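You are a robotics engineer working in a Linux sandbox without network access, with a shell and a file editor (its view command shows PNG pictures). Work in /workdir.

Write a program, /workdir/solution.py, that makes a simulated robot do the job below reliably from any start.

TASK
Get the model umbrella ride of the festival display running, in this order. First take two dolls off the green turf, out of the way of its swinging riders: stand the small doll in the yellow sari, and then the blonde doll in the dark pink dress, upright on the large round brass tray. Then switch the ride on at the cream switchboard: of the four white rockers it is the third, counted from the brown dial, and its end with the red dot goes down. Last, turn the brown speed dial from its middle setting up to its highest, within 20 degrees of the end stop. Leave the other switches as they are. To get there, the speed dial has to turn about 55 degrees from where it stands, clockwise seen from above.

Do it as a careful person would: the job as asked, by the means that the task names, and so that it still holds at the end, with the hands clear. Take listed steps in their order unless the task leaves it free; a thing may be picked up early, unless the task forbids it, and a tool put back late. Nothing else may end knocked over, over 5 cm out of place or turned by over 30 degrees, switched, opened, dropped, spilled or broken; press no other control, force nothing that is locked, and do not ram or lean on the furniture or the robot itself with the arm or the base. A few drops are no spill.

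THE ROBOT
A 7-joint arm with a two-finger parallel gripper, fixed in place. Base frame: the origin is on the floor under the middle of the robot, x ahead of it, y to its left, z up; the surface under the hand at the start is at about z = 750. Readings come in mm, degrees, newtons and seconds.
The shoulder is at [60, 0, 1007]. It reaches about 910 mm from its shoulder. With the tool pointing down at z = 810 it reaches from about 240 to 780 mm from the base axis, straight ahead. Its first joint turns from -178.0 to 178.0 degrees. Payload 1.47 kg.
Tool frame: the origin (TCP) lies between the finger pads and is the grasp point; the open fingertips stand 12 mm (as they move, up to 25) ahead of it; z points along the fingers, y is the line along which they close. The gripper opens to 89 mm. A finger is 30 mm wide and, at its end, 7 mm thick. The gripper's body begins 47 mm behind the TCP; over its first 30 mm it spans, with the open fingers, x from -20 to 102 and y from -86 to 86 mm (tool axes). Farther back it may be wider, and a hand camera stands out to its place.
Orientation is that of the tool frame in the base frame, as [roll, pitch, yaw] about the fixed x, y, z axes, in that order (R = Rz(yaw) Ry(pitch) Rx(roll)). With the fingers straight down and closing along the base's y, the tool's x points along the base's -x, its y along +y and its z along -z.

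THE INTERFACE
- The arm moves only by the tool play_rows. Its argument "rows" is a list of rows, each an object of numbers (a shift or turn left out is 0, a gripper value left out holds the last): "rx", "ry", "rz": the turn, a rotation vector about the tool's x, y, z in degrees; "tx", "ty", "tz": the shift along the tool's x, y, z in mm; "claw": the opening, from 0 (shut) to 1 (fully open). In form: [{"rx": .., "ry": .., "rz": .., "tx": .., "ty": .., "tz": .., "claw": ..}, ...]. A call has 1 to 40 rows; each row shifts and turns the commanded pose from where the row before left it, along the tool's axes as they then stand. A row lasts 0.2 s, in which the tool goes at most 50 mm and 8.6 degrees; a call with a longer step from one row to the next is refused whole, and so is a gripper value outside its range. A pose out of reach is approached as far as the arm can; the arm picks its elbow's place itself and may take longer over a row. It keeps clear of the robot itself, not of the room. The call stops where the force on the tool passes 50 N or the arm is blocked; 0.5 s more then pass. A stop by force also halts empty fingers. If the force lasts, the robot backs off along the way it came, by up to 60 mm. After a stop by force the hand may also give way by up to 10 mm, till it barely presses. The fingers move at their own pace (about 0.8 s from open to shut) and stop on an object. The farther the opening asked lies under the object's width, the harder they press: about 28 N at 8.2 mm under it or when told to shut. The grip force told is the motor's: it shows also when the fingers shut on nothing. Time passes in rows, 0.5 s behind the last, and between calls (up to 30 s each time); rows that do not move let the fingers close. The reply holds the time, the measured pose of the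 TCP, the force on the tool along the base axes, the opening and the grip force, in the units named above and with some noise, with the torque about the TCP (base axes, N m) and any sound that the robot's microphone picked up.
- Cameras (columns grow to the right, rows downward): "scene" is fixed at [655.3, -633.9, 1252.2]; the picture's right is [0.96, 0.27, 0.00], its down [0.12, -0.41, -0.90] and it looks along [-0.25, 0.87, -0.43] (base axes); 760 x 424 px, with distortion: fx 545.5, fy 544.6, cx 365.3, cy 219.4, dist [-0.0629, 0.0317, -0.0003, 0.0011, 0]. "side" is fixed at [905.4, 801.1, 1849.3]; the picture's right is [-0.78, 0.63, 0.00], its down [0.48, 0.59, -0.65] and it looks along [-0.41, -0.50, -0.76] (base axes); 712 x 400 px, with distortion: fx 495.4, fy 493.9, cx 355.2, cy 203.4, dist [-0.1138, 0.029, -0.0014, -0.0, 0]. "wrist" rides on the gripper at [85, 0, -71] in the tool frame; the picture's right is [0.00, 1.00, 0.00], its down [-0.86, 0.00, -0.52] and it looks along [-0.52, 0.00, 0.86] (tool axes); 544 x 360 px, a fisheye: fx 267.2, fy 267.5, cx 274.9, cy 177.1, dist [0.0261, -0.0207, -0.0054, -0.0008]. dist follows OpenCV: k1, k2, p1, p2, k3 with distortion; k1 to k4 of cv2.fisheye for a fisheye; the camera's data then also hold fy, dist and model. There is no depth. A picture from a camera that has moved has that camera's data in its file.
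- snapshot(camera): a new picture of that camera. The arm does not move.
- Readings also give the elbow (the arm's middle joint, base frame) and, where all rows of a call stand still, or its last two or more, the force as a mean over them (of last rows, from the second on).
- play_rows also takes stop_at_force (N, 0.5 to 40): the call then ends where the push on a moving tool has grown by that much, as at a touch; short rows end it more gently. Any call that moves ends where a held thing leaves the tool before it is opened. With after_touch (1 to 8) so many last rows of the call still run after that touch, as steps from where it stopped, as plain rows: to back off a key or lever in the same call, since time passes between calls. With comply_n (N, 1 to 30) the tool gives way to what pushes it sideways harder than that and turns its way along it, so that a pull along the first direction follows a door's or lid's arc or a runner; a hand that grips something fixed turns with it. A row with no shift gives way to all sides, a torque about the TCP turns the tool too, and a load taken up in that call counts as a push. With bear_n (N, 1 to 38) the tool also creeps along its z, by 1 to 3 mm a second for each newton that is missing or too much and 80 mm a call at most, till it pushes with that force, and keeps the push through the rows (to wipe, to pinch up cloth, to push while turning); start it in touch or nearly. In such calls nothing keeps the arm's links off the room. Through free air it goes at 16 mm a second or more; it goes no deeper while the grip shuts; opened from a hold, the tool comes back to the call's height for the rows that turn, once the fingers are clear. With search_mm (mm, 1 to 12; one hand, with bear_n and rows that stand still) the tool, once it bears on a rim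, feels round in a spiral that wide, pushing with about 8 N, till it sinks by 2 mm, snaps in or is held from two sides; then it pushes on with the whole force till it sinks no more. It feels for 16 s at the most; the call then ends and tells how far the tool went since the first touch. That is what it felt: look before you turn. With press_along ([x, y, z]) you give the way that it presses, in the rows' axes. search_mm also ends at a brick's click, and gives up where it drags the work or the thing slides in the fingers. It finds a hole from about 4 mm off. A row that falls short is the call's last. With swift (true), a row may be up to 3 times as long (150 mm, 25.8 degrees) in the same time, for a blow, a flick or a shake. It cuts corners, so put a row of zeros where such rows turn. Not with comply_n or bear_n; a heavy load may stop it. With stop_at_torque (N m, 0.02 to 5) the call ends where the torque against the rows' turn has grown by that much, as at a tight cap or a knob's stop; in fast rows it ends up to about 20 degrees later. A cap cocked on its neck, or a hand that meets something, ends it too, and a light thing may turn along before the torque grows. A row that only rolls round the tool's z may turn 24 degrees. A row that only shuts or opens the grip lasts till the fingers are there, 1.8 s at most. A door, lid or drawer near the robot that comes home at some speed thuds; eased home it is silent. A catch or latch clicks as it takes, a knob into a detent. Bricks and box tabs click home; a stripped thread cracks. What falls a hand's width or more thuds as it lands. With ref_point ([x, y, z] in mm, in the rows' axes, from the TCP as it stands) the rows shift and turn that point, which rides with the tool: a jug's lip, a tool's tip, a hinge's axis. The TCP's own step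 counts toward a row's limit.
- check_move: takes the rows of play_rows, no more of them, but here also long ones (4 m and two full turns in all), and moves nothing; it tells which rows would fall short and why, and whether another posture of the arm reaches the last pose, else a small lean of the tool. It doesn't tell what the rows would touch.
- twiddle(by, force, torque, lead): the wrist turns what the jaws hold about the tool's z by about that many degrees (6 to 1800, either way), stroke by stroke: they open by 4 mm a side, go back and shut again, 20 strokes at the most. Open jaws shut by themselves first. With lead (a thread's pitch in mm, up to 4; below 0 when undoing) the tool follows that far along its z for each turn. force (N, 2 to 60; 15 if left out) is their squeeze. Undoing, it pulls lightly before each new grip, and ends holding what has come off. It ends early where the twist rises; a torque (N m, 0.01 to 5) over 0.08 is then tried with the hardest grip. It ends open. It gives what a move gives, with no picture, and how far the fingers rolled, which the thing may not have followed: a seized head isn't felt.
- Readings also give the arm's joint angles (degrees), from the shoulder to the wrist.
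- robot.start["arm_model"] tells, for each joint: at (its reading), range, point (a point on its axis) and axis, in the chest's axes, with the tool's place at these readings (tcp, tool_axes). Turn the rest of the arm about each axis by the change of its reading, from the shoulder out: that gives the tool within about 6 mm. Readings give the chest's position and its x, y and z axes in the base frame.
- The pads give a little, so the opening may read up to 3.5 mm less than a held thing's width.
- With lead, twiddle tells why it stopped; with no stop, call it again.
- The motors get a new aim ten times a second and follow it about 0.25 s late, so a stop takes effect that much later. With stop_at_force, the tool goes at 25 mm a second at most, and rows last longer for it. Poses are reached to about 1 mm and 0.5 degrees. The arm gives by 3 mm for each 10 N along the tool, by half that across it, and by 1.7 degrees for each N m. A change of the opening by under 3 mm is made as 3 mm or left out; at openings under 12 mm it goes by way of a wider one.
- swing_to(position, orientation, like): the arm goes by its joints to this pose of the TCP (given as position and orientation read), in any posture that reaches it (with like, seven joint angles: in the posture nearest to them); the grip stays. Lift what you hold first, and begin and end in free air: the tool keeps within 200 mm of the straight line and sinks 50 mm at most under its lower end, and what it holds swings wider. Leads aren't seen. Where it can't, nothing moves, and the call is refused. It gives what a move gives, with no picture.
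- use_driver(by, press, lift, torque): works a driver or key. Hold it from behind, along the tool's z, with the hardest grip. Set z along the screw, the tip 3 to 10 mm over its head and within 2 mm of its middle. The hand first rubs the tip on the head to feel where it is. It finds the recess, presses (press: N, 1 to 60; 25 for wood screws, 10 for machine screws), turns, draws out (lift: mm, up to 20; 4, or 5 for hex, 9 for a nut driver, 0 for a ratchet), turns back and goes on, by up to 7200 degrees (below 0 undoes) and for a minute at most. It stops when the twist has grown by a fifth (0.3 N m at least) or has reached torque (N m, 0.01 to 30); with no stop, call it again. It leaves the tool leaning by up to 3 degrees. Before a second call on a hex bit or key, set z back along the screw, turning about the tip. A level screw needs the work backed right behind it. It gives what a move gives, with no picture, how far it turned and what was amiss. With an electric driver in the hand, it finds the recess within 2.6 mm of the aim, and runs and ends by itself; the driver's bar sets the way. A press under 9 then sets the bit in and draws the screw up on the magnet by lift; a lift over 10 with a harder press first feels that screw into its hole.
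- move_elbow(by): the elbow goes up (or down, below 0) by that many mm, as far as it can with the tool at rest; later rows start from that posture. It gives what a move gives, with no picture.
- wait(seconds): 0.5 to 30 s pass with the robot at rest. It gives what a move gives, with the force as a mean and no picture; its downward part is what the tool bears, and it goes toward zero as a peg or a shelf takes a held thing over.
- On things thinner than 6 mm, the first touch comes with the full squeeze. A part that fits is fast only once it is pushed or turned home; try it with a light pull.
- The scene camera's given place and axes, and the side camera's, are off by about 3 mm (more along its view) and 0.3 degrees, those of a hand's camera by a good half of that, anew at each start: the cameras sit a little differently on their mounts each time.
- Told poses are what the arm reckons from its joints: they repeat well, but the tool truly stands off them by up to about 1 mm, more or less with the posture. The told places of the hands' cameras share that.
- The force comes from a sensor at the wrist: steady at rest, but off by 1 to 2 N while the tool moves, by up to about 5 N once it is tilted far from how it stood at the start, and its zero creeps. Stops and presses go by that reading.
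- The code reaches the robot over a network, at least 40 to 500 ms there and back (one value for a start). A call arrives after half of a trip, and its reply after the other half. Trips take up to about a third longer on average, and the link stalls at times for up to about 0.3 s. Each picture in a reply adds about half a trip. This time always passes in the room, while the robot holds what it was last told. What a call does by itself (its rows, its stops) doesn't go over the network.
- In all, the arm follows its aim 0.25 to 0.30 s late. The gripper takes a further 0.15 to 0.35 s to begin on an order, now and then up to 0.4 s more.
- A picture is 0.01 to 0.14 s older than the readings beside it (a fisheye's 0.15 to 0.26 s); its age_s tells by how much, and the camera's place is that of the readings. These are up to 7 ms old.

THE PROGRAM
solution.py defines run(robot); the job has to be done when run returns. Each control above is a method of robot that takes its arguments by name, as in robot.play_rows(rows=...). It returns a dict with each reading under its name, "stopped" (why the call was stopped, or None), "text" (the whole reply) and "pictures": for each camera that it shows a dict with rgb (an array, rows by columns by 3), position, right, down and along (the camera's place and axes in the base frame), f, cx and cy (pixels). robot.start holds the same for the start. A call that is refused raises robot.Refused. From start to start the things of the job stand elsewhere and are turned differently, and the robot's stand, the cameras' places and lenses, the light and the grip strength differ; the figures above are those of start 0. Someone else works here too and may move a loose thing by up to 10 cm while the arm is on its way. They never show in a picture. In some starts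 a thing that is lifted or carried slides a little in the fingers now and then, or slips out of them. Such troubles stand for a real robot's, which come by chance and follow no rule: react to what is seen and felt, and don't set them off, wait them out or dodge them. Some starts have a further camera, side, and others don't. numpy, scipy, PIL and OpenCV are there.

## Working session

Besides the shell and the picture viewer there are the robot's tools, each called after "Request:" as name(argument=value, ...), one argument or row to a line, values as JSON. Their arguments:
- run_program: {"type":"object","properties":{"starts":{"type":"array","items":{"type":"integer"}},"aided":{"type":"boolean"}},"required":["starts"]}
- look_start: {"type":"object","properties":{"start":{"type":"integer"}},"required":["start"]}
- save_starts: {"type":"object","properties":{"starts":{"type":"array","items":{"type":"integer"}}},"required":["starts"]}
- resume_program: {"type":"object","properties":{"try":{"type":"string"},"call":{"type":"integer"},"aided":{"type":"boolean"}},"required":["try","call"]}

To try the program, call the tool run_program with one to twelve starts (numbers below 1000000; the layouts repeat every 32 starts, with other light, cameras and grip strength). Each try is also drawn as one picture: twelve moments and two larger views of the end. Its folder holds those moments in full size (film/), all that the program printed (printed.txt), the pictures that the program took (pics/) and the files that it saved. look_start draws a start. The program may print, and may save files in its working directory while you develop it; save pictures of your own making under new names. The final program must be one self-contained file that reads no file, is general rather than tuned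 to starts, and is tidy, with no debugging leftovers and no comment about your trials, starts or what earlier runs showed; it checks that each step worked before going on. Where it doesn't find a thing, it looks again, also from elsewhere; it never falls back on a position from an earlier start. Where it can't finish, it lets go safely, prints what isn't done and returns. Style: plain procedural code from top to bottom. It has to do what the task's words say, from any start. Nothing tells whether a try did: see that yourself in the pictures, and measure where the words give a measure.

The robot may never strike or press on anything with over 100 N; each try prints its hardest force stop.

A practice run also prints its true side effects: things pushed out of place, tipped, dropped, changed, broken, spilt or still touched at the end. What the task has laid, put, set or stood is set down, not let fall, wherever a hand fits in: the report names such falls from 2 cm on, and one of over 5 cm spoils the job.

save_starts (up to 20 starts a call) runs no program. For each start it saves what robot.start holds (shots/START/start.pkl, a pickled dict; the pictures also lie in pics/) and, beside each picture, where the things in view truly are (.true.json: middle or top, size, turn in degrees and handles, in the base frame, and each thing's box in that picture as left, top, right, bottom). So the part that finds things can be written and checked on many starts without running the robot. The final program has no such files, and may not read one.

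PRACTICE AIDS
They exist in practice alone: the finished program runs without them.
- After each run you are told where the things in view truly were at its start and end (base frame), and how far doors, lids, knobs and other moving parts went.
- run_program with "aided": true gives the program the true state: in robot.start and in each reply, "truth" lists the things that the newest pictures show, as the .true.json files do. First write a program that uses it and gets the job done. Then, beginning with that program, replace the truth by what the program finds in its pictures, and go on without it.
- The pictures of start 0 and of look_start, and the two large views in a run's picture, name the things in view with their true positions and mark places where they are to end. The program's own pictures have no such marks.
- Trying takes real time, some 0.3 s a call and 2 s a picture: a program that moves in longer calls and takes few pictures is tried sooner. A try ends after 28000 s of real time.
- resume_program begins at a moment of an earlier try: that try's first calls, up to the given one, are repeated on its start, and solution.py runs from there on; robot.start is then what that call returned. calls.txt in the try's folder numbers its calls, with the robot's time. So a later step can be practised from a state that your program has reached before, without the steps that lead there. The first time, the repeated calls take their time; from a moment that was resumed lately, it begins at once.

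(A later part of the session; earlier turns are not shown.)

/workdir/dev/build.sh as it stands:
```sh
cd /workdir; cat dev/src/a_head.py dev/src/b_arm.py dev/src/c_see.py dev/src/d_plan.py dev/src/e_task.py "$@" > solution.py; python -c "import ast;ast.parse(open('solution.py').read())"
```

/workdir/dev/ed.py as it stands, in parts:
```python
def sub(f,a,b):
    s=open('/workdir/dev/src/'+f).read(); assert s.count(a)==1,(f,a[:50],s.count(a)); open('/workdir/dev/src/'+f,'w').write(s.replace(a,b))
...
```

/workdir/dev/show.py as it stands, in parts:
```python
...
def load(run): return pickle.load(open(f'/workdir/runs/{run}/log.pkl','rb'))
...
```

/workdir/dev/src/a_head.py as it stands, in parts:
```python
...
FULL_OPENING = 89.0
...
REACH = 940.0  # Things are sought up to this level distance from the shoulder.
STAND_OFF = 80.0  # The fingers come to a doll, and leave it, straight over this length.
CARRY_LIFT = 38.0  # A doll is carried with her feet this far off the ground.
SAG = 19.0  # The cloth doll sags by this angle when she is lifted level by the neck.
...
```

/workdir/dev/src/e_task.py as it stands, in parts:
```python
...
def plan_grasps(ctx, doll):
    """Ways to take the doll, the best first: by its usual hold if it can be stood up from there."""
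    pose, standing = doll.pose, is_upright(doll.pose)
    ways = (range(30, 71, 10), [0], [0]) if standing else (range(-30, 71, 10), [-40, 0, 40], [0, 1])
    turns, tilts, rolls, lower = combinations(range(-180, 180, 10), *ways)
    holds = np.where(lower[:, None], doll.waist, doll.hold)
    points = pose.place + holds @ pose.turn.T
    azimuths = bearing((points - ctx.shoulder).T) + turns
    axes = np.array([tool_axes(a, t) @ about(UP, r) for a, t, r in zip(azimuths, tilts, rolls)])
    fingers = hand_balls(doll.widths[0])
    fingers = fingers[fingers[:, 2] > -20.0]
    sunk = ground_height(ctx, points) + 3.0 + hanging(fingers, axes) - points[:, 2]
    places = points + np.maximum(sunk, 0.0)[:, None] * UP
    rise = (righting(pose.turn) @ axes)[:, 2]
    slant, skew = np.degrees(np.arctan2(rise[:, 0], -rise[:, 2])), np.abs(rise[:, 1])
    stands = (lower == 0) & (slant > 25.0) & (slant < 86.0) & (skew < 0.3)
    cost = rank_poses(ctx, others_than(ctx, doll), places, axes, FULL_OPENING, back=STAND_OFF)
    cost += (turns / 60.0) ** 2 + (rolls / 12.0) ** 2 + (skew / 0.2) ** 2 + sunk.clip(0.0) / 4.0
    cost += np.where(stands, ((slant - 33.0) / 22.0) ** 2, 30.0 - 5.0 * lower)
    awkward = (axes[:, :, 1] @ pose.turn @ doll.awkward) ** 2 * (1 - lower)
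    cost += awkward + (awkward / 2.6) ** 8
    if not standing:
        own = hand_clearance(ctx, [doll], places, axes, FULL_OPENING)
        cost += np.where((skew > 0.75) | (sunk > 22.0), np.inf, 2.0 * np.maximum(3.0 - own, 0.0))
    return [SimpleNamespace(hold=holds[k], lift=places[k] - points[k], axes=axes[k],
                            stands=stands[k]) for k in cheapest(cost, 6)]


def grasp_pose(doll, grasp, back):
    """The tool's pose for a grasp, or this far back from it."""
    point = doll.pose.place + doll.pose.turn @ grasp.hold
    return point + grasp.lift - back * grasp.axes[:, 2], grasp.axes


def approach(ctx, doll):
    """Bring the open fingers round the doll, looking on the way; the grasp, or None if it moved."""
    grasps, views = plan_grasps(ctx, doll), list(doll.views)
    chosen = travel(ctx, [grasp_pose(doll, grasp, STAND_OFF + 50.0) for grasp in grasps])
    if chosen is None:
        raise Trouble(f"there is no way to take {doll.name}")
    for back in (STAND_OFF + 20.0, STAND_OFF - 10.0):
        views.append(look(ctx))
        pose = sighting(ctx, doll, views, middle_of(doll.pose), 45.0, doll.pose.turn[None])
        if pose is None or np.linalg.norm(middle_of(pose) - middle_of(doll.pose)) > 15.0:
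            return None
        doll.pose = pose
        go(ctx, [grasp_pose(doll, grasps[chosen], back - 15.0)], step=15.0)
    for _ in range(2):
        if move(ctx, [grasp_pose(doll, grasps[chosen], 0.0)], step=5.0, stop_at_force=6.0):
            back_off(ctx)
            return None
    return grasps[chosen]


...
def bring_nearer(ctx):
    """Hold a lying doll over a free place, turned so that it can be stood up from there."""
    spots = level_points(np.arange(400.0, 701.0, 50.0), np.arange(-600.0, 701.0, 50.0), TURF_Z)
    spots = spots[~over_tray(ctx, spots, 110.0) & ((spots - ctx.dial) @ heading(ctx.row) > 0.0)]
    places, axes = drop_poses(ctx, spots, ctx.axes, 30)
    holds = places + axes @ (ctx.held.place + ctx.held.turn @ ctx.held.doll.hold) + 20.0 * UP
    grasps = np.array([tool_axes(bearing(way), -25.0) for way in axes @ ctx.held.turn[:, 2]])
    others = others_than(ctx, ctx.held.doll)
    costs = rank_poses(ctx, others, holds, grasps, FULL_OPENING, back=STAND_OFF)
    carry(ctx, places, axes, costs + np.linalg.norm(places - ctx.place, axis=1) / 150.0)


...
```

```bash
cd /workdir/dev && python - <<'E'
from ed import *
sub('a_head.py','''STAND_OFF = 80.0  # The fingers come to a doll, and leave it, straight over this length.
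''','''APPROACH = 130.0  # The fingers come to a doll straight over this length,
STAND_OFF = 80.0  # and leave her over this one.
''')
sub('e_task.py','''places, axes, FULL_OPENING, back=STAND_OFF)
    cost += (turns''','''places, axes, FULL_OPENING, back=APPROACH)
    cost += (turns''')
sub('e_task.py','grasp_pose(doll, grasp, STAND_OFF + 50.0)','grasp_pose(doll, grasp, APPROACH)')
sub('e_task.py','''    for back in (STAND_OFF + 20.0, STAND_OFF - 10.0):''','''    for back in (APPROACH - 45.0, APPROACH - 75.0):''')
sub('e_task.py','grasp_pose(doll, grasps[chosen], back - 15.0)','grasp_pose(doll, grasps[chosen], back)')
sub('e_task.py','holds, grasps, FULL_OPENING, back=STAND_OFF)','holds, grasps, FULL_OPENING, back=APPROACH)')
E
grep -n "STAND_OFF\|APPROACH" src/*.py; cd /workdir; sh dev/build.sh && python dev/lint.py; wc -l solution.py; grep -c "truth\|pickle\|open(" solution.py
```

```text
src/a_head.py:19:APPROACH = 130.0  # The fingers come to a doll straight over this length,
src/a_head.py:20:STAND_OFF = 80.0  # and leave her over this one.
src/e_task.py:157:    cost = rank_poses(ctx, others_than(ctx, doll), places, axes, FULL_OPENING, back=APPROACH)
src/e_task.py:178:    chosen = travel(ctx, [grasp_pose(doll, grasp, APPROACH) for grasp in grasps])
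src/e_task.py:181:    for back in (APPROACH - 45.0, APPROACH - 75.0):
src/e_task.py:323:    costs = costs + rank_poses(ctx, others, places, axes, FULL_OPENING, load, back=STAND_OFF)
src/e_task.py:370:    costs = rank_poses(ctx, others, holds, grasps, FULL_OPENING, back=APPROACH)
src/e_task.py:376:    for way in (-STAND_OFF * ctx.axes[:, 2], STAND_OFF * UP):
lint done 1688
1687 solution.py
0
```

```bash
cd /workdir && python - <<'E'
import pickle,glob,numpy as np,collections
C=collections.Counter(); n=0
for f in sorted(glob.glob('/workdir/runs/*/log.pkl')):
    L=pickle.load(open(f,'rb')); first={}; seen=set(); n+=len(L)>10 and bool(L[0].get('truth'))
    for i,e in enumerate(L):
        for t in e.get('truth') or []:
            k=t['name']; c=np.array(t['centre'][:2])
            if 'rider' in k or 'tassel' in k or 'arm' in k: continue
            first.setdefault(k,c)
            if k not in seen and np.linalg.norm(c-first[k])>15:
                seen.add(k)
                isdoll=k in('yellow sari doll','blonde doll')
                if not isdoll or (e['opening']>85 and t['tilt']<3 and abs(t['foot_top_z'][0]-756)<1.5 and L[i-1]['opening']>85):
                    C[k]+=1; print(f.split('/')[-2],i,k,first[k],c)
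print(n,C)
E
```

```text
009_start2 7 carousel pompon [714. 651.] [654. 747.]
009_start4 8 carousel pompon [764. 700.] [874. 675.]
010_start17 10 swing seat [996. 505.] [1065.  446.]
010_start8 7 carousel pompon [714. 650.] [654. 747.]
010_start9 7 carousel pompon [714. 650.] [654. 747.]
015_start2 4 carousel pompon [714. 651.] [654. 747.]
015_start4 8 carousel pompon [764. 700.] [874. 675.]
016_start2 4 carousel pompon [714. 651.] [654. 747.]
016_start9 4 carousel pompon [714. 650.] [654. 747.]
017_start2 4 carousel pompon [714. 651.] [654. 747.]
018_start2 4 carousel pompon [714. 651.] [654. 747.]
018_start8 4 carousel pompon [714. 650.] [654. 747.]
019_start11 4 carousel pompon [714. 650.] [654. 747.]
019_start11 12 yellow sari doll [683. 171.] [529. 270.]
019_start13 12 yellow sari doll [534. 527.] [544. 539.]
019_start13 16 large brass tray [368.  57.] [359.  40.]
019_start9 4 carousel pompon [714. 650.] [654. 747.]
019_start9 13 swing seat [946. 455.] [936. 549.]
021_start13 27 orange marigold [578. 823.] [546. 881.]
021_start13 28 yellow marigold [533. 836.] [591. 868.]
023_start19 4 carousel pompon [714. 650.] [654. 747.]
023_start36 10 carousel pompon [764. 700.] [874. 675.]
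023_start4105 4 carousel pompon [714. 650.] [654. 747.]
024_start2068 4 carousel pompon [714. 650.] [654. 747.]
024_start2068 10 swing seat [946. 455.] [1015.  396.]
025_start322 4 carousel pompon [714. 650.] [654. 747.]
025_start322 12 yellow marigold [533. 636.] [591. 668.]
025_start322 13 orange marigold [578. 623.] [546. 681.]
025_start328 4 carousel pompon [714. 650.] [654. 747.]
025_start328 11 orange marigold [578. 623.] [546. 681.]
025_start328 13 swing seat [946. 455.] [936. 549.]
025_start328 16 yellow sari doll [731. 301.] [598. 270.]
025_start328 17 yellow marigold [533. 636.] [591. 668.]
028_start659 4 carousel pompon [714. 650.] [654. 747.]
029_start659 4 carousel pompon [714. 650.] [654. 747.]
029_start659 21 large brass tray [ 352. -212.] [ 356. -276.]
029_start659 40 orange marigold [578. 623.] [546. 681.]
029_start979 4 carousel pompon [714. 650.] [654. 747.]
032_start25 4 carousel pompon [714. 650.] [654. 747.]
034_start1001 4 carousel pompon [714. 650.] [654. 747.]
034_start57 4 carousel pompon [714. 650.] [654. 747.]
035_start1109 12 yellow sari doll [691. 401.] [596. 381.]
035_start1109 12 orange marigold [578. 723.] [546. 781.]
035_start1109 12 yellow marigold [533. 736.] [591. 768.]
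035_start1120 12 yellow sari doll [690. 356.] [670. 382.]
035_start1124 10 carousel pompon [764. 700.] [874. 675.]
035_start1139 4 carousel pompon [714. 650.] [654. 747.]
035_start1139 26 yellow marigold [1168.   22.] [533. 636.]
035_start1139 27 orange marigold [578. 623.] [546. 681.]
035_start90 12 yellow sari doll [780. 304.] [717. 252.]
036_start1124 10 carousel pompon [764. 700.] [874. 675.]
036_start1124 26 orange marigold [628. 673.] [596. 731.]
036_start1154 4 carousel pompon [714. 650.] [654. 747.]
036_start1154 12 yellow sari doll [622. 311.] [615. 330.]
036_start1154 13 orange marigold [578. 623.] [546. 681.]
036_start1154 13 yellow marigold [533. 636.] [591. 668.]
036_start1160 4 carousel pompon [714. 650.] [654. 747.]
036_start1160 12 yellow sari doll [731. 301.] [567. 237.]
036_start1160 12 orange marigold [578. 623.] [546. 681.]
036_start1160 12 yellow marigold [533. 636.] [591. 668.]
036_start1163 4 carousel pompon [714. 651.] [654. 747.]
036_start1163 12 yellow sari doll [683. 171.] [693. 190.]
036_start1163 23 yellow marigold [533. 636.] [1168.   22.]
036_start1164 14 orange marigold [578. 823.] [546. 881.]
036_start1164 14 yellow marigold [533. 836.] [591. 868.]
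036_start1164 14 carousel pompon [714. 850.] [654. 947.]
036_start122 12 yellow sari doll [780. 304.] [777. 321.]
036_start122 13 carousel pompon [764. 700.] [874. 675.]
036_start122 13 orange marigold [628. 673.] [596. 731.]
038_start1157 21 dark-haired doll [1088.  -29.] [1111.  -49.]
038_start1163 4 carousel pompon [714. 651.] [654. 747.]
038_start1163 19 yellow marigold [533. 636.] [1168.   22.]
039_start2116 10 carousel pompon [764. 700.] [874. 675.]
039_start2185 4 carousel pompon [714. 650.] [654. 747.]
039_start2355 4 carousel pompon [714. 650.] [654. 747.]
136 Counter({'carousel pompon': 37, 'orange marigold': 11, 'yellow sari doll': 10, 'yellow marigold': 10, 'swing seat': 4, 'large brass tray': 2, 'dark-haired doll': 1})
```

Request:
run_program(
  starts=[27,28,29,30,31,5002,5037,5075,5093,5128,5164,5199],
)

```text
start 27: the program ran to its end; ended at 293 s after 189 calls; force stops 0; side effects: none; picture: runs/040_start27/film.png
truly, at the start (base frame, mm): yellow sari doll middle [639.0, 358.0, 841.0], turned -159.0 degrees; large brass tray middle [346.0, 362.0, 760.0], turned 165.0 degrees; blonde doll middle [941.0, 60.0, 842.0], turned 83.0 degrees; umbrella switch middle [574.0, -132.0, 802.0], turned to -0.0 degrees (shut 0.0, open 24.0); speed dial middle [575.0, -293.0, 813.0], turned to 60.0 degrees (shut 0.0, open 120.0); clay dancer figurine middle [541.0, 637.0, 823.0], turned 2.0 degrees; small potted plant middle [573.0, 178.0, 825.0], turned -90.0 degrees
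truly, at the end (base frame, mm): yellow sari doll middle [324.0, 411.0, 839.0], turned -159.0 degrees; large brass tray middle [346.0, 362.0, 760.0], turned 165.0 degrees; blonde doll middle [379.0, 311.0, 840.0], turned 153.0 degrees; umbrella switch middle [575.0, -132.0, 802.0], turned to 24.0 degrees (shut 0.0, open 24.0); speed dial middle [575.0, -293.0, 813.0], turned to 114.1 degrees (shut 0.0, open 120.0); carousel switch middle [574.0, -179.0, 802.0], turned to -0.0 degrees (shut 0.0, open 24.0); lights switch middle [575.0, -226.0, 802.0], turned to 24.0 degrees (shut 0.0, open 24.0); swing switch middle [574.0, -85.0, 802.0], turned to -0.0 degrees (shut 0.0, open 24.0)
truly, parts that move: umbrella switch turns from 0 (shut) to 24 (open) degrees: -0 at the start, -0 to 24 on the way, 24 at the end; speed dial turns from 0 (shut) to 120 (open) degrees: 60 at the start, 60 to 114.1 on the way, 114.1 at the end; lights switch turns from 0 (shut) to 24 (open) degrees: 24 at the start, 24 to 24 on the way, 24 at the end; carousel switch turns from 0 (shut) to 24 (open) degrees: -0 at the start, -0 to -0 on the way, -0 at the end; spray bottle trigger turns from 0 (shut) to 20 (open) degrees: -0 at the start, -0 to -0 on the way, -0 at the end; swing switch turns from 0 (shut) to 24 (open) degrees: -0 at the start, -0 to -0 on the way, -0 at the end; canopy tassel turns from -60 (shut) to 60 (open) degrees: 0 at the start, 0 to 0 on the way, 0 at the end; umbrella ride canopy turns from 0 (shut) to 360 (open) degrees: -0 at the start, -0 to 2777.4 on the way, 2777.4 at the end
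The job is done.

start 28: the program ran to its end; ended at 251 s after 171 calls; force stops 0; side effects: none; picture: runs/040_start28/film.png
truly, at the start (base frame, mm): yellow sari doll middle [662.0, 349.0, 841.0], turned -49.0 degrees; large brass tray middle [393.0, 137.0, 760.0], turned -147.0 degrees; blonde doll middle [789.0, -54.0, 842.0], turned 29.0 degrees; umbrella switch middle [624.0, -282.0, 802.0], turned to -0.0 degrees (shut 0.0, open 24.0); speed dial middle [625.0, -443.0, 813.0], turned to 60.0 degrees (shut 0.0, open 120.0); small potted plant middle [623.0, -96.0, 825.0], turned -90.0 degrees; swing switch middle [624.0, -235.0, 802.0], turned to -0.0 degrees (shut 0.0, open 24.0); blonde doll's right arm middle [770.0, -85.0, 851.0], turned to 62.0 degrees (shut 0.0, open 130.0)
truly, at the end (base frame, mm): yellow sari doll middle [391.0, 185.0, 839.0], turned -1.0 degrees; large brass tray middle [393.0, 137.0, 760.0], turned -147.0 degrees; blonde doll middle [397.0, 79.0, 840.0], turned 119.0 degrees; umbrella switch middle [624.0, -282.0, 802.0], turned to -0.0 degrees (shut 0.0, open 24.0); speed dial middle [625.0, -443.0, 813.0], turned to 60.0 degrees (shut 0.0, open 120.0); swing switch middle [624.0, -235.0, 802.0], turned to -0.0 degrees (shut 0.0, open 24.0); carousel switch middle [624.0, -329.0, 802.0], turned to -0.0 degrees (shut 0.0, open 24.0)
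truly, parts that move: umbrella switch turns from 0 (shut) to 24 (open) degrees: -0 at the start, -0 to -0 on the way, -0 at the end; speed dial turns from 0 (shut) to 120 (open) degrees: 60 at the start, 60 to 60 on the way, 60 at the end; swing switch turns from 0 (shut) to 24 (open) degrees: -0 at the start, -0 to -0 on the way, -0 at the end; blonde doll's right arm turns from 0 (shut) to 130 (open) degrees: 62 at the start, 61.9 to 62 on the way, 61.9 at the end; umbrella ride canopy turns from 0 (shut) to 360 (open) degrees: -0 at the start, -0 to -0 on the way, -0 at the end; blue-frocked doll rider turns from -70 (shut) to 70 (open) degrees: -0 at the start, -0 to -0 on the way, -0 at the end; rose-frocked doll rider turns from -70 (shut) to 70 (open) degrees: -0 at the start, -0 to -0 on the way, -0 at the end; black-hatted doll rider turns from -70 (shut) to 70 (open) degrees: 0 at the start, 0 to 0 on the way, 0 at the end
While switching the ride on: the rocker is out of reach.
While switching the ride on: the rocker is out of reach.
While switching the ride on: the rocker is out of reach.
While switching the ride on: the rocker is out of reach.
Not done: switching the ride on; turning the dial up; taking the hand clear.

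start 29: the program ran to its end; ended at 427 s after 267 calls; force stops 0; side effects: none; picture: runs/040_start29/film.png
truly, at the start (base frame, mm): yellow sari doll middle [560.0, 424.0, 841.0], turned 44.0 degrees; large brass tray middle [357.0, -121.0, 760.0], turned -77.0 degrees; blonde doll middle [947.0, -41.0, 842.0], turned -79.0 degrees; umbrella switch middle [574.0, -232.0, 802.0], turned to -0.0 degrees (shut 0.0, open 24.0); speed dial middle [575.0, -393.0, 813.0], turned to 60.0 degrees (shut 0.0, open 120.0); umbrella ride canopy middle [812.0, 219.0, 1041.0], turned to -0.0 degrees (shut 0.0, open 360.0); small potted plant middle [573.0, 77.0, 825.0], turned -90.0 degrees
truly, at the end (base frame, mm): yellow sari doll middle [360.0, -161.0, 839.0], turned -155.0 degrees; large brass tray middle [357.0, -121.0, 760.0], turned -77.0 degrees; blonde doll middle [387.0, -58.0, 840.0], turned -158.0 degrees; umbrella switch middle [575.0, -232.0, 802.0], turned to 24.0 degrees (shut 0.0, open 24.0); speed dial middle [575.0, -393.0, 813.0], turned to 114.7 degrees (shut 0.0, open 120.0); blonde doll's left arm middle [365.0, -63.0, 839.0], turned to 5.0 degrees (shut 0.0, open 130.0); blonde doll's right arm middle [410.0, -29.0, 851.0], turned to 65.6 degrees (shut 0.0, open 130.0); carousel switch middle [574.0, -279.0, 802.0], turned to -0.0 degrees (shut 0.0, open 24.0); lights switch middle [575.0, -326.0, 802.0], turned to 24.0 degrees (shut 0.0, open 24.0); swing switch middle [574.0, -185.0, 802.0], turned to -0.0 degrees (shut 0.0, open 24.0)
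truly, parts that move: umbrella switch turns from 0 (shut) to 24 (open) degrees: -0 at the start, -0 to 24 on the way, 24 at the end; speed dial turns from 0 (shut) to 120 (open) degrees: 60 at the start, 60 to 114.7 on the way, 114.7 at the end; umbrella ride canopy turns from 0 (shut) to 360 (open) degrees: -0 at the start, -0 to 1880.6 on the way, 1880.6 at the end; carousel switch turns from 0 (shut) to 24 (open) degrees: -0 at the start, -0 to -0 on the way, -0 at the end; lights switch turns from 0 (shut) to 24 (open) degrees: 24 at the start, 24 to 24 on the way, 24 at the end; swing switch turns from 0 (shut) to 24 (open) degrees: -0 at the start, -0 to -0 on the way, -0 at the end; canopy tassel turns from -60 (shut) to 60 (open) degrees: 0 at the start, 0 to 0 on the way, 0 at the end; rose-frocked doll rider turns from -70 (shut) to 70 (open) degrees: -0 at the start, -0.4 to 3.2 on the way, 3.2 at the end
The job is done.

start 30: the program ran to its end; ended at 299 s after 196 calls; force stops 0; side effects: none; picture: runs/040_start30/film.png
truly, at the start (base frame, mm): yellow sari doll middle [661.0, 192.0, 841.0], turned -149.0 degrees; large brass tray middle [359.0, -197.0, 760.0], turned -45.0 degrees; blonde doll middle [903.0, -168.0, 842.0], turned 51.0 degrees; umbrella switch middle [574.0, -432.0, 802.0], turned to -0.0 degrees (shut 0.0, open 24.0); speed dial middle [575.0, -593.0, 813.0], turned to 60.0 degrees (shut 0.0, open 120.0); clay dancer figurine middle [541.0, 337.0, 823.0], turned 2.0 degrees; blue-frocked doll rider middle [756.0, 59.0, 868.0], turned to -0.0 degrees (shut -70.0, open 70.0); umbrella ride canopy middle [812.0, 19.0, 1041.0], turned to -0.0 degrees (shut 0.0, open 360.0)
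truly, at the end (base frame, mm): yellow sari doll middle [355.0, -242.0, 839.0], turned 59.0 degrees; large brass tray middle [359.0, -197.0, 760.0], turned -45.0 degrees; blonde doll middle [384.0, -139.0, 840.0], turned -86.0 degrees; umbrella switch middle [575.0, -432.0, 802.0], turned to 24.0 degrees (shut 0.0, open 24.0); speed dial middle [575.0, -593.0, 813.0], turned to 113.3 degrees (shut 0.0, open 120.0); blonde doll's left arm middle [382.0, -162.0, 839.0], turned to 6.0 degrees (shut 0.0, open 130.0); blonde doll's right arm middle [364.0, -108.0, 849.0], turned to 61.9 degrees (shut 0.0, open 130.0); swing switch middle [574.0, -385.0, 802.0], turned to -0.0 degrees (shut 0.0, open 24.0)
truly, parts that move: umbrella switch turns from 0 (shut) to 24 (open) degrees: -0 at the start, -0 to 24 on the way, 24 at the end; speed dial turns from 0 (shut) to 120 (open) degrees: 60 at the start, 59.9 to 113.3 on the way, 113.3 at the end; blue-frocked doll rider turns from -70 (shut) to 70 (open) degrees: -0 at the start, -0 to 3.2 on the way, 3.2 at the end; umbrella ride canopy turns from 0 (shut) to 360 (open) degrees: -0 at the start, -0 to 2587.4 on the way, 2587.4 at the end; swing switch turns from 0 (shut) to 24 (open) degrees: -0 at the start, -0 to -0 on the way, -0 at the end; canopy tassel turns from -60 (shut) to 60 (open) degrees: 0 at the start, 0 to 0 on the way, 0 at the end; rose-frocked doll rider turns from -70 (shut) to 70 (open) degrees: -0 at the start, -1 to 3.2 on the way, 3.2 at the end; carousel pompon turns from -70 (shut) to 70 (open) degrees: 0 at the start, 0 to 0 on the way, 0 at the end
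The job is done.

start 31: the program ran to its end; ended at 272 s after 179 calls; force stops 0; side effects: none; picture: runs/040_start31/film.png
truly, at the start (base frame, mm): yellow sari doll middle [647.0, 576.0, 841.0], turned -17.0 degrees; large brass tray middle [368.0, 260.0, 760.0], turned 134.0 degrees; blonde doll middle [749.0, 318.0, 842.0], turned -165.0 degrees; umbrella switch middle [624.0, 68.0, 802.0], turned to -0.0 degrees (shut 0.0, open 24.0); speed dial middle [625.0, -93.0, 813.0], turned to 60.0 degrees (shut 0.0, open 120.0); small potted plant middle [623.0, 394.0, 825.0], turned -90.0 degrees
truly, at the end (base frame, mm): yellow sari doll middle [348.0, 310.0, 839.0], turned -66.0 degrees; large brass tray middle [368.0, 260.0, 760.0], turned 134.0 degrees; blonde doll middle [394.0, 222.0, 840.0], turned -45.0 degrees; umbrella switch middle [626.0, 68.0, 802.0], turned to 24.0 degrees (shut 0.0, open 24.0); speed dial middle [625.0, -93.0, 813.0], turned to 113.9 degrees (shut 0.0, open 120.0); lights switch middle [626.0, -26.0, 802.0], turned to 24.0 degrees (shut 0.0, open 24.0); carousel switch middle [624.0, 21.0, 802.0], turned to -0.0 degrees (shut 0.0, open 24.0); blonde doll's left arm middle [408.0, 204.0, 839.0], turned to 6.0 degrees (shut 0.0, open 130.0); swing switch middle [625.0, 115.0, 802.0], turned to -0.0 degrees (shut 0.0, open 24.0); sponge middle [350.0, -140.0, 766.0]
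truly, parts that move: umbrella switch turns from 0 (shut) to 24 (open) degrees: -0 at the start, -0 to 24 on the way, 24 at the end; speed dial turns from 0 (shut) to 120 (open) degrees: 60 at the start, 59.6 to 113.9 on the way, 113.9 at the end; spray bottle trigger turns from 0 (shut) to 20 (open) degrees: -0 at the start, -0 to -0 on the way, -0 at the end; lights switch turns from 0 (shut) to 24 (open) degrees: 24 at the start, 24 to 24 on the way, 24 at the end; carousel switch turns from 0 (shut) to 24 (open) degrees: -0 at the start, -0 to -0 on the way, -0 at the end; swing switch turns from 0 (shut) to 24 (open) degrees: -0 at the start, -0 to -0 on the way, -0 at the end; umbrella ride canopy turns from 0 (shut) to 360 (open) degrees: -0 at the start, -0 to 1498.4 on the way, 1498.4 at the end; blonde doll's left arm turns from 0 (shut) to 130 (open) degrees: 6 at the start, 6 to 6 on the way, 6 at the end
The job is done.

start 5002: the program ran to its end; ended at 288 s after 178 calls; force stops 0; side effects: none; picture: runs/040_start5002/film.png
truly, at the start (base frame, mm): yellow sari doll middle [583.0, 613.0, 841.0], turned -82.0 degrees; large brass tray middle [314.0, 450.0, 760.0], turned 158.0 degrees; blonde doll middle [707.0, 209.0, 842.0], turned 147.0 degrees; umbrella switch middle [574.0, 68.0, 802.0], turned to -0.0 degrees (shut 0.0, open 24.0); speed dial middle [575.0, -93.0, 813.0], turned to 60.0 degrees (shut 0.0, open 120.0); spray bottle trigger middle [412.0, -485.0, 975.0], turned to -0.0 degrees (shut 0.0, open 20.0); lights switch middle [576.0, -26.0, 802.0], turned to 24.0 degrees (shut 0.0, open 24.0); sponge middle [300.0, -140.0, 766.0]; ride switchboard plug middle [596.0, -370.0, 835.0], turned -90.0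 degrees; carousel switch middle [574.0, 21.0, 802.0], turned to -0.0 degrees (shut 0.0, open 24.0); ride switchboard cord middle [569.0, -274.0, 765.0]; spray bottle middle [400.0, -450.0, 885.0], turned 110.0 degrees; swing switch middle [575.0, 115.0, 802.0], turned to -0.0 degrees (shut 0.0, open 24.0)
truly, at the end (base frame, mm): yellow sari doll middle [283.0, 489.0, 839.0], turned -121.0 degrees; large brass tray middle [314.0, 450.0, 760.0], turned 158.0 degrees; blonde doll middle [349.0, 411.0, 840.0], turned 70.0 degrees; umbrella switch middle [576.0, 68.0, 802.0], turned to 24.0 degrees (shut 0.0, open 24.0); speed dial middle [575.0, -93.0, 813.0], turned to 114.3 degrees (shut 0.0, open 120.0); lights switch middle [576.0, -26.0, 802.0], turned to 24.0 degrees (shut 0.0, open 24.0); carousel switch middle [574.0, 21.0, 802.0], turned to -0.0 degrees (shut 0.0, open 24.0); swing switch middle [575.0, 115.0, 802.0], turned to -0.0 degrees (shut 0.0, open 24.0)
truly, parts that move: umbrella switch turns from 0 (shut) to 24 (open) degrees: -0 at the start, -0 to 24 on the way, 24 at the end; speed dial turns from 0 (shut) to 120 (open) degrees: 60 at the start, 59.9 to 114.3 on the way, 114.3 at the end; spray bottle trigger turns from 0 (shut) to 20 (open) degrees: -0 at the start, -0 to -0 on the way, -0 at the end; lights switch turns from 0 (shut) to 24 (open) degrees: 24 at the start, 24 to 24 on the way, 24 at the end; carousel switch turns from 0 (shut) to 24 (open) degrees: -0 at the start, -0 to -0 on the way, -0 at the end; swing switch turns from 0 (shut) to 24 (open) degrees: -0 at the start, -0 to -0 on the way, -0 at the end; blonde doll's left arm turns from 0 (shut) to 130 (open) degrees: 6 at the start, 6 to 6 on the way, 6 at the end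; blonde doll's right arm turns from 0 (shut) to 130 (open) degrees: 62 at the start, 61.9 to 62 on the way, 61.9 at the end
The job is done.

start 5037: the program ran to its end; ended at 303 s after 184 calls; force stops 0; side effects: none; picture: runs/040_start5037/film.png
truly, at the start (base frame, mm): yellow sari doll middle [534.0, 527.0, 841.0], turned 179.0 degrees; large brass tray middle [368.0, 57.0, 760.0], turned -6.0 degrees; blonde doll middle [898.0, -74.0, 842.0], turned -110.0 degrees; umbrella switch middle [574.0, -132.0, 802.0], turned to -0.0 degrees (shut 0.0, open 24.0); speed dial middle [575.0, -293.0, 813.0], turned to 60.0 degrees (shut 0.0, open 120.0); swing switch middle [574.0, -85.0, 802.0], turned to -0.0 degrees (shut 0.0, open 24.0); carousel switch middle [574.0, -179.0, 802.0], turned to -0.0 degrees (shut 0.0, open 24.0); lights switch middle [575.0, -226.0, 802.0], turned to 24.0 degrees (shut 0.0, open 24.0); small potted plant middle [573.0, 135.0, 825.0], turned -90.0 degrees; sponge middle [300.0, -340.0, 766.0]
truly, at the end (base frame, mm): yellow sari doll middle [375.0, 102.0, 839.0], turned 54.0 degrees; large brass tray middle [368.0, 57.0, 760.0], turned -6.0 degrees; blonde doll middle [384.0, 5.0, 840.0], turned 38.0 degrees; umbrella switch middle [575.0, -132.0, 802.0], turned to 24.0 degrees (shut 0.0, open 24.0); speed dial middle [575.0, -293.0, 813.0], turned to 114.5 degrees (shut 0.0, open 120.0); blonde doll's right arm middle [369.0, -29.0, 849.0], turned to 61.9 degrees (shut 0.0, open 130.0); carousel switch middle [574.0, -179.0, 802.0], turned to -0.0 degrees (shut 0.0, open 24.0); lights switch middle [575.0, -226.0, 802.0], turned to 24.0 degrees (shut 0.0, open 24.0); blonde doll's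 left arm middle [404.0, 16.0, 839.0], turned to 6.0 degrees (shut 0.0, open 130.0); swing switch middle [574.0, -85.0, 802.0], turned to -0.0 degrees (shut 0.0, open 24.0)
truly, parts that move: umbrella switch turns from 0 (shut) to 24 (open) degrees: -0 at the start, -0 to 24 on the way, 24 at the end; speed dial turns from 0 (shut) to 120 (open) degrees: 60 at the start, 60 to 114.5 on the way, 114.5 at the end; swing switch turns from 0 (shut) to 24 (open) degrees: -0 at the start, -0 to -0 on the way, -0 at the end; carousel switch turns from 0 (shut) to 24 (open) degrees: -0 at the start, -0 to -0 on the way, -0 at the end; lights switch turns from 0 (shut) to 24 (open) degrees: 24 at the start, 24 to 24 on the way, 24 at the end; spray bottle trigger turns from 0 (shut) to 20 (open) degrees: -0 at the start, -0 to -0 on the way, -0 at the end; canopy tassel turns from -60 (shut) to 60 (open) degrees: 0 at the start, 0 to 0 on the way, 0 at the end; umbrella ride canopy turns from 0 (shut) to 360 (open) degrees: -0 at the start, -0 to 2848.7 on the way, 2848.7 at the end
The job is done.

start 5075: the program ran to its end; ended at 364 s after 184 calls; force stops 0; side effects: none; picture: runs/040_start5075/film.png
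truly, at the start (base frame, mm): yellow sari doll middle [662.0, 184.0, 841.0], turned -20.0 degrees; large brass tray middle [352.0, -212.0, 760.0], turned 105.0 degrees; blonde doll middle [889.0, -88.0, 842.0], turned -80.0 degrees; umbrella switch middle [574.0, -332.0, 802.0], turned to -0.0 degrees (shut 0.0, open 24.0); speed dial middle [575.0, -493.0, 813.0], turned to 60.0 degrees (shut 0.0, open 120.0); sponge middle [300.0, -540.0, 766.0]; lights switch middle [575.0, -426.0, 802.0], turned to 24.0 degrees (shut 0.0, open 24.0); carousel switch middle [574.0, -379.0, 802.0], turned to -0.0 degrees (shut 0.0, open 24.0)
truly, at the end (base frame, mm): yellow sari doll middle [318.0, -243.0, 839.0], turned -147.0 degrees; large brass tray middle [352.0, -212.0, 760.0], turned 105.0 degrees; blonde doll middle [401.0, -180.0, 840.0], turned 176.0 degrees; umbrella switch middle [575.0, -332.0, 802.0], turned to 24.0 degrees (shut 0.0, open 24.0); speed dial middle [575.0, -493.0, 813.0], turned to 114.4 degrees (shut 0.0, open 120.0); blonde doll's left arm middle [379.0, -175.0, 839.0], turned to 6.0 degrees (shut 0.0, open 130.0); blonde doll's right arm middle [434.0, -164.0, 849.0], turned to 61.9 degrees (shut 0.0, open 130.0); swing switch middle [574.0, -285.0, 802.0], turned to -0.0 degrees (shut 0.0, open 24.0); carousel switch middle [574.0, -379.0, 802.0], turned to -0.0 degrees (shut 0.0, open 24.0); lights switch middle [575.0, -426.0, 802.0], turned to 24.0 degrees (shut 0.0, open 24.0)
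truly, parts that move: umbrella switch turns from 0 (shut) to 24 (open) degrees: -0 at the start, -0 to 24 on the way, 24 at the end; speed dial turns from 0 (shut) to 120 (open) degrees: 60 at the start, 60 to 114.4 on the way, 114.4 at the end; lights switch turns from 0 (shut) to 24 (open) degrees: 24 at the start, 24 to 24 on the way, 24 at the end; carousel switch turns from 0 (shut) to 24 (open) degrees: -0 at the start, -0 to -0 on the way, -0 at the end; swing switch turns from 0 (shut) to 24 (open) degrees: -0 at the start, -0 to -0 on the way, -0 at the end; canopy tassel turns from -60 (shut) to 60 (open) degrees: 0 at the start, 0 to 2.4 on the way, 2.4 at the end; umbrella ride canopy turns from 0 (shut) to 360 (open) degrees: -0 at the start, -0 to 3355.7 on the way, 3355.7 at the end; rose-frocked doll rider turns from -70 (shut) to 70 (open) degrees: -0 at the start, -0 to 4.6 on the way, 3.2 at the end
The job is done.

start 5093: the program ran to its end; ended at 281 s after 184 calls; force stops 0; side effects: none; picture: runs/040_start5093/film.png
truly, at the start (base frame, mm): yellow sari doll middle [559.0, 419.0, 841.0], turned 75.0 degrees; large brass tray middle [312.0, 386.0, 760.0], turned 154.0 degrees; blonde doll middle [864.0, 61.0, 842.0], turned 170.0 degrees; umbrella switch middle [574.0, 18.0, 802.0], turned to -0.0 degrees (shut 0.0, open 24.0); speed dial middle [575.0, -143.0, 813.0], turned to 60.0 degrees (shut 0.0, open 120.0); swing switch middle [574.0, 65.0, 802.0], turned to -0.0 degrees (shut 0.0, open 24.0); small potted plant middle [658.0, 236.0, 825.0], turned -90.0 degrees; canopy tassel middle [767.0, 417.0, 1005.0], turned to 0.0 degrees (shut -60.0, open 60.0); carousel switch middle [574.0, -29.0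, 802.0], turned to -0.0 degrees (shut 0.0, open 24.0); lights switch middle [576.0, -76.0, 802.0], turned to 24.0 degrees (shut 0.0, open 24.0); rose-frocked doll rider middle [756.0, 428.0, 868.0], turned to -0.0 degrees (shut -70.0, open 70.0); umbrella ride canopy middle [812.0, 469.0, 1041.0], turned to -0.0 degrees (shut 0.0, open 360.0)
truly, at the end (base frame, mm): yellow sari doll middle [281.0, 412.0, 839.0], turned 47.0 degrees; large brass tray middle [312.0, 386.0, 760.0], turned 154.0 degrees; blonde doll middle [355.0, 346.0, 840.0], turned -41.0 degrees; umbrella switch middle [576.0, 18.0, 802.0], turned to 24.0 degrees (shut 0.0, open 24.0); speed dial middle [575.0, -143.0, 813.0], turned to 114.1 degrees (shut 0.0, open 120.0); lights switch middle [576.0, -76.0, 802.0], turned to 24.0 degrees (shut 0.0, open 24.0); carousel switch middle [574.0, -29.0, 802.0], turned to -0.0 degrees (shut 0.0, open 24.0); swing switch middle [574.0, 65.0, 802.0], turned to -0.0 degrees (shut 0.0, open 24.0)
truly, parts that move: umbrella switch turns from 0 (shut) to 24 (open) degrees: -0 at the start, -0 to 24 on the way, 24 at the end; speed dial turns from 0 (shut) to 120 (open) degrees: 60 at the start, 60 to 114.1 on the way, 114.1 at the end; swing switch turns from 0 (shut) to 24 (open) degrees: -0 at the start, -0 to -0 on the way, -0 at the end; canopy tassel turns from -60 (shut) to 60 (open) degrees: 0 at the start, 0 to 2 on the way, 1.9 at the end; carousel switch turns from 0 (shut) to 24 (open) degrees: -0 at the start, -0 to -0 on the way, -0 at the end; lights switch turns from 0 (shut) to 24 (open) degrees: 24 at the start, 24 to 24 on the way, 24 at the end; rose-frocked doll rider turns from -70 (shut) to 70 (open) degrees: -0 at the start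, -0 to 5.2 on the way, 3.2 at the end; umbrella ride canopy turns from 0 (shut) to 360 (open) degrees: -0 at the start, -0 to 2302.2 on the way, 2302.2 at the end
The job is done.

start 5128: the program ran to its end; ended at 309 s after 182 calls; force stops 1, the hardest at 50 N; side effects: none; picture: runs/040_start5128/film.png
truly, at the start (base frame, mm): yellow sari doll middle [731.0, 301.0, 841.0], turned 54.0 degrees; large brass tray middle [315.0, -129.0, 760.0], turned -144.0 degrees; blonde doll middle [786.0, -168.0, 842.0], turned -31.0 degrees; umbrella switch middle [574.0, -332.0, 802.0], turned to -0.0 degrees (shut 0.0, open 24.0); speed dial middle [575.0, -493.0, 813.0], turned to 60.0 degrees (shut 0.0, open 120.0)
truly, at the end (base frame, mm): yellow sari doll middle [310.0, -171.0, 839.0], turned -114.0 degrees; large brass tray middle [315.0, -129.0, 760.0], turned -144.0 degrees; blonde doll middle [345.0, -75.0, 840.0], turned -152.0 degrees; umbrella switch middle [575.0, -332.0, 802.0], turned to 23.9 degrees (shut 0.0, open 24.0); speed dial middle [575.0, -493.0, 813.0], turned to 114.1 degrees (shut 0.0, open 120.0); blonde doll's left arm middle [324.0, -83.0, 839.0], turned to 6.0 degrees (shut 0.0, open 130.0); blonde doll's right arm middle [365.0, -44.0, 849.0], turned to 61.9 degrees (shut 0.0, open 130.0); swing switch middle [574.0, -285.0, 802.0], turned to -0.0 degrees (shut 0.0, open 24.0); carousel switch middle [574.0, -379.0, 802.0], turned to -0.0 degrees (shut 0.0, open 24.0); lights switch middle [575.0, -426.0, 802.0], turned to 24.0 degrees (shut 0.0, open 24.0)
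truly, parts that move: umbrella switch turns from 0 (shut) to 24 (open) degrees: -0 at the start, -0 to 24 on the way, 23.9 at the end; speed dial turns from 0 (shut) to 120 (open) degrees: 60 at the start, 60 to 114.1 on the way, 114.1 at the end; swing switch turns from 0 (shut) to 24 (open) degrees: -0 at the start, -0 to -0 on the way, -0 at the end; carousel switch turns from 0 (shut) to 24 (open) degrees: -0 at the start, -0 to -0 on the way, -0 at the end; lights switch turns from 0 (shut) to 24 (open) degrees: 24 at the start, 24 to 24 on the way, 24 at the end; canopy tassel turns from -60 (shut) to 60 (open) degrees: 0 at the start, 0 to 0 on the way, 0 at the end; blonde doll's right arm turns from 0 (shut) to 130 (open) degrees: 62 at the start, 61.9 to 62 on the way, 61.9 at the end; umbrella ride canopy turns from 0 (shut) to 360 (open) degrees: -0 at the start, -0 to 3205.2 on the way, 3205.2 at the end
The job is done.

start 5164: the program ran to its end; ended at 262 s after 176 calls; force stops 0; side effects: none; picture: runs/040_start5164/film.png
truly, at the start (base frame, mm): yellow sari doll middle [653.0, 468.0, 841.0], turned -121.0 degrees; large brass tray middle [300.0, 200.0, 760.0], turned 102.0 degrees; blonde doll middle [917.0, -95.0, 842.0], turned -158.0 degrees; umbrella switch middle [574.0, -132.0, 802.0], turned to -0.0 degrees (shut 0.0, open 24.0); speed dial middle [575.0, -293.0, 813.0], turned to 60.0 degrees (shut 0.0, open 120.0); carousel switch middle [574.0, -179.0, 802.0], turned to -0.0 degrees (shut 0.0, open 24.0); lights switch middle [576.0, -226.0, 802.0], turned to 24.0 degrees (shut 0.0, open 24.0); swing switch middle [574.0, -85.0, 802.0], turned to -0.0 degrees (shut 0.0, open 24.0); small potted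 plant middle [540.0, 87.0, 825.0], turned -90.0 degrees; sponge middle [300.0, -340.0, 766.0]
truly, at the end (base frame, mm): yellow sari doll middle [285.0, 255.0, 839.0], turned 139.0 degrees; large brass tray middle [300.0, 200.0, 760.0], turned 102.0 degrees; blonde doll middle [316.0, 153.0, 840.0], turned -37.0 degrees; umbrella switch middle [576.0, -132.0, 802.0], turned to 24.0 degrees (shut 0.0, open 24.0); speed dial middle [575.0, -293.0, 813.0], turned to 114.4 degrees (shut 0.0, open 120.0); carousel switch middle [574.0, -179.0, 802.0], turned to -0.0 degrees (shut 0.0, open 24.0); lights switch middle [576.0, -226.0, 802.0], turned to 24.0 degrees (shut 0.0, open 24.0); swing switch middle [574.0, -85.0, 802.0], turned to -0.0 degrees (shut 0.0, open 24.0)
truly, parts that move: umbrella switch turns from 0 (shut) to 24 (open) degrees: -0 at the start, -0 to 24 on the way, 24 at the end; speed dial turns from 0 (shut) to 120 (open) degrees: 60 at the start, 60 to 114.4 on the way, 114.4 at the end; carousel switch turns from 0 (shut) to 24 (open) degrees: -0 at the start, -0 to -0 on the way, -0 at the end; lights switch turns from 0 (shut) to 24 (open) degrees: 24 at the start, 24 to 24 on the way, 24 at the end; swing switch turns from 0 (shut) to 24 (open) degrees: -0 at the start, -0 to -0 on the way, -0 at the end; spray bottle trigger turns from 0 (shut) to 20 (open) degrees: -0 at the start, -0 to -0 on the way, -0 at the end; canopy tassel turns from -60 (shut) to 60 (open) degrees: 0 at the start, 0 to 0 on the way, 0 at the end; umbrella ride canopy turns from 0 (shut) to 360 (open) degrees: -0 at the start, -0 to 2422.8 on the way, 2422.8 at the end
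The job is done.

start 5199: the program ran to its end; ended at 299 s after 176 calls; force stops 0; side effects: none; picture: runs/040_start5199/film.png
truly, at the start (base frame, mm): yellow sari doll middle [534.0, 639.0, 841.0], turned -57.0 degrees; large brass tray middle [379.0, 242.0, 760.0], turned 88.0 degrees; blonde doll middle [803.0, 123.0, 842.0], turned 18.0 degrees; umbrella switch middle [574.0, 68.0, 802.0], turned to -0.0 degrees (shut 0.0, open 24.0); speed dial middle [575.0, -93.0, 813.0], turned to 60.0 degrees (shut 0.0, open 120.0); small potted plant middle [573.0, 422.0, 825.0], turned -90.0 degrees; swing switch middle [575.0, 115.0, 802.0], turned to -0.0 degrees (shut 0.0, open 24.0)
truly, at the end (base frame, mm): yellow sari doll middle [365.0, 298.0, 839.0], turned -129.0 degrees; large brass tray middle [379.0, 242.0, 760.0], turned 88.0 degrees; blonde doll middle [413.0, 206.0, 840.0], turned 138.0 degrees; umbrella switch middle [576.0, 68.0, 802.0], turned to 24.0 degrees (shut 0.0, open 24.0); speed dial middle [575.0, -93.0, 813.0], turned to 113.7 degrees (shut 0.0, open 120.0); lights switch middle [576.0, -26.0, 802.0], turned to 24.0 degrees (shut 0.0, open 24.0); carousel switch middle [574.0, 21.0, 802.0], turned to -0.0 degrees (shut 0.0, open 24.0); blonde doll's right arm middle [449.0, 197.0, 849.0], turned to 61.9 degrees (shut 0.0, open 130.0); swing switch middle [575.0, 115.0, 802.0], turned to -0.0 degrees (shut 0.0, open 24.0)
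truly, parts that move: umbrella switch turns from 0 (shut) to 24 (open) degrees: -0 at the start, -0 to 24 on the way, 24 at the end; speed dial turns from 0 (shut) to 120 (open) degrees: 60 at the start, 60 to 113.7 on the way, 113.7 at the end; swing switch turns from 0 (shut) to 24 (open) degrees: -0 at the start, -0 to -0 on the way, -0 at the end; spray bottle trigger turns from 0 (shut) to 20 (open) degrees: -0 at the start, -0 to -0 on the way, -0 at the end; lights switch turns from 0 (shut) to 24 (open) degrees: 24 at the start, 24 to 24 on the way, 24 at the end; carousel switch turns from 0 (shut) to 24 (open) degrees: -0 at the start, -0 to -0 on the way, -0 at the end; blonde doll's right arm turns from 0 (shut) to 130 (open) degrees: 62 at the start, 61.9 to 62 on the way, 61.9 at the end; umbrella ride canopy turns from 0 (shut) to 360 (open) degrees: -0 at the start, -0 to 2115.6 on the way, 2115.6 at the end
The job is done.
```

View /workdir/runs/040_start28/film.png

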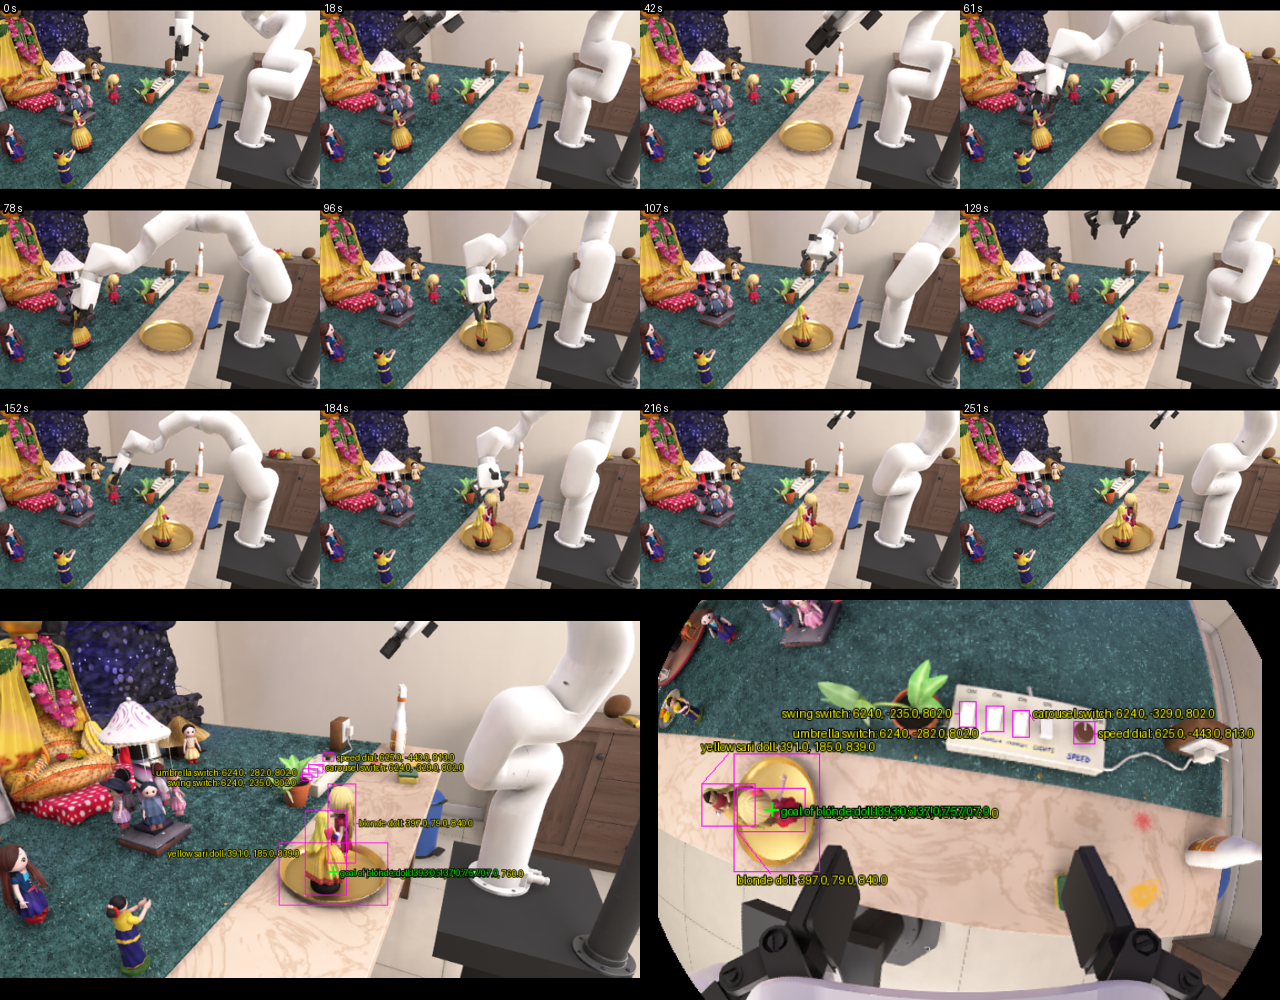

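```bash
cd /workdir && cp solution.py dev/solution_040.py && cp -r dev/src dev/src_v6 && tail -60 runs/040_start28/calls.txt | awk '{printf "%s ",$0; if(NR%4==0) print ""}' | cut -c1-200; sh dev/build.sh dev/spy.py
```

```text
112 161.0 s wait 113 161.1 s snapshot 114 163.5 s play_rows 115 164.6 s wait 
116 165.0 s check_move 117 172.4 s play_rows 118 173.4 s wait 119 173.5 s snapshot 
120 174.7 s wait 121 180.1 s play_rows 122 183.9 s play_rows 123 184.9 s play_rows 
124 184.9 s check_move 125 186.7 s play_rows 126 187.1 s check_move 127 189.4 s play_rows 
128 191.2 s swing_to 129 191.3 s check_move 130 192.7 s play_rows 131 193.8 s wait 
132 193.8 s snapshot 133 194.2 s check_move 134 196.8 s play_rows 135 197.9 s wait 
136 197.9 s snapshot 137 201.4 s check_move 138 202.8 s play_rows 139 205.1 s swing_to 
140 205.3 s check_move 141 209.4 s play_rows 142 210.5 s wait 143 210.5 s snapshot 
144 211.6 s play_rows 145 211.7 s check_move 146 215.7 s play_rows 147 216.4 s check_move 
148 220.5 s play_rows 149 221.6 s wait 150 221.6 s snapshot 151 222.3 s check_move 
152 225.1 s play_rows 153 226.1 s wait 154 226.2 s snapshot 155 227.2 s play_rows 
156 227.4 s check_move 157 230.4 s play_rows 158 231.0 s check_move 159 234.2 s play_rows 
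160 235.2 s wait 161 235.3 s snapshot 162 236.4 s play_rows 163 236.5 s check_move 
164 240.6 s play_rows 165 241.3 s check_move 166 245.2 s play_rows 167 246.3 s wait 
168 246.4 s snapshot 169 247.4 s play_rows 170 247.6 s check_move 171 250.7 s play_rows 
```

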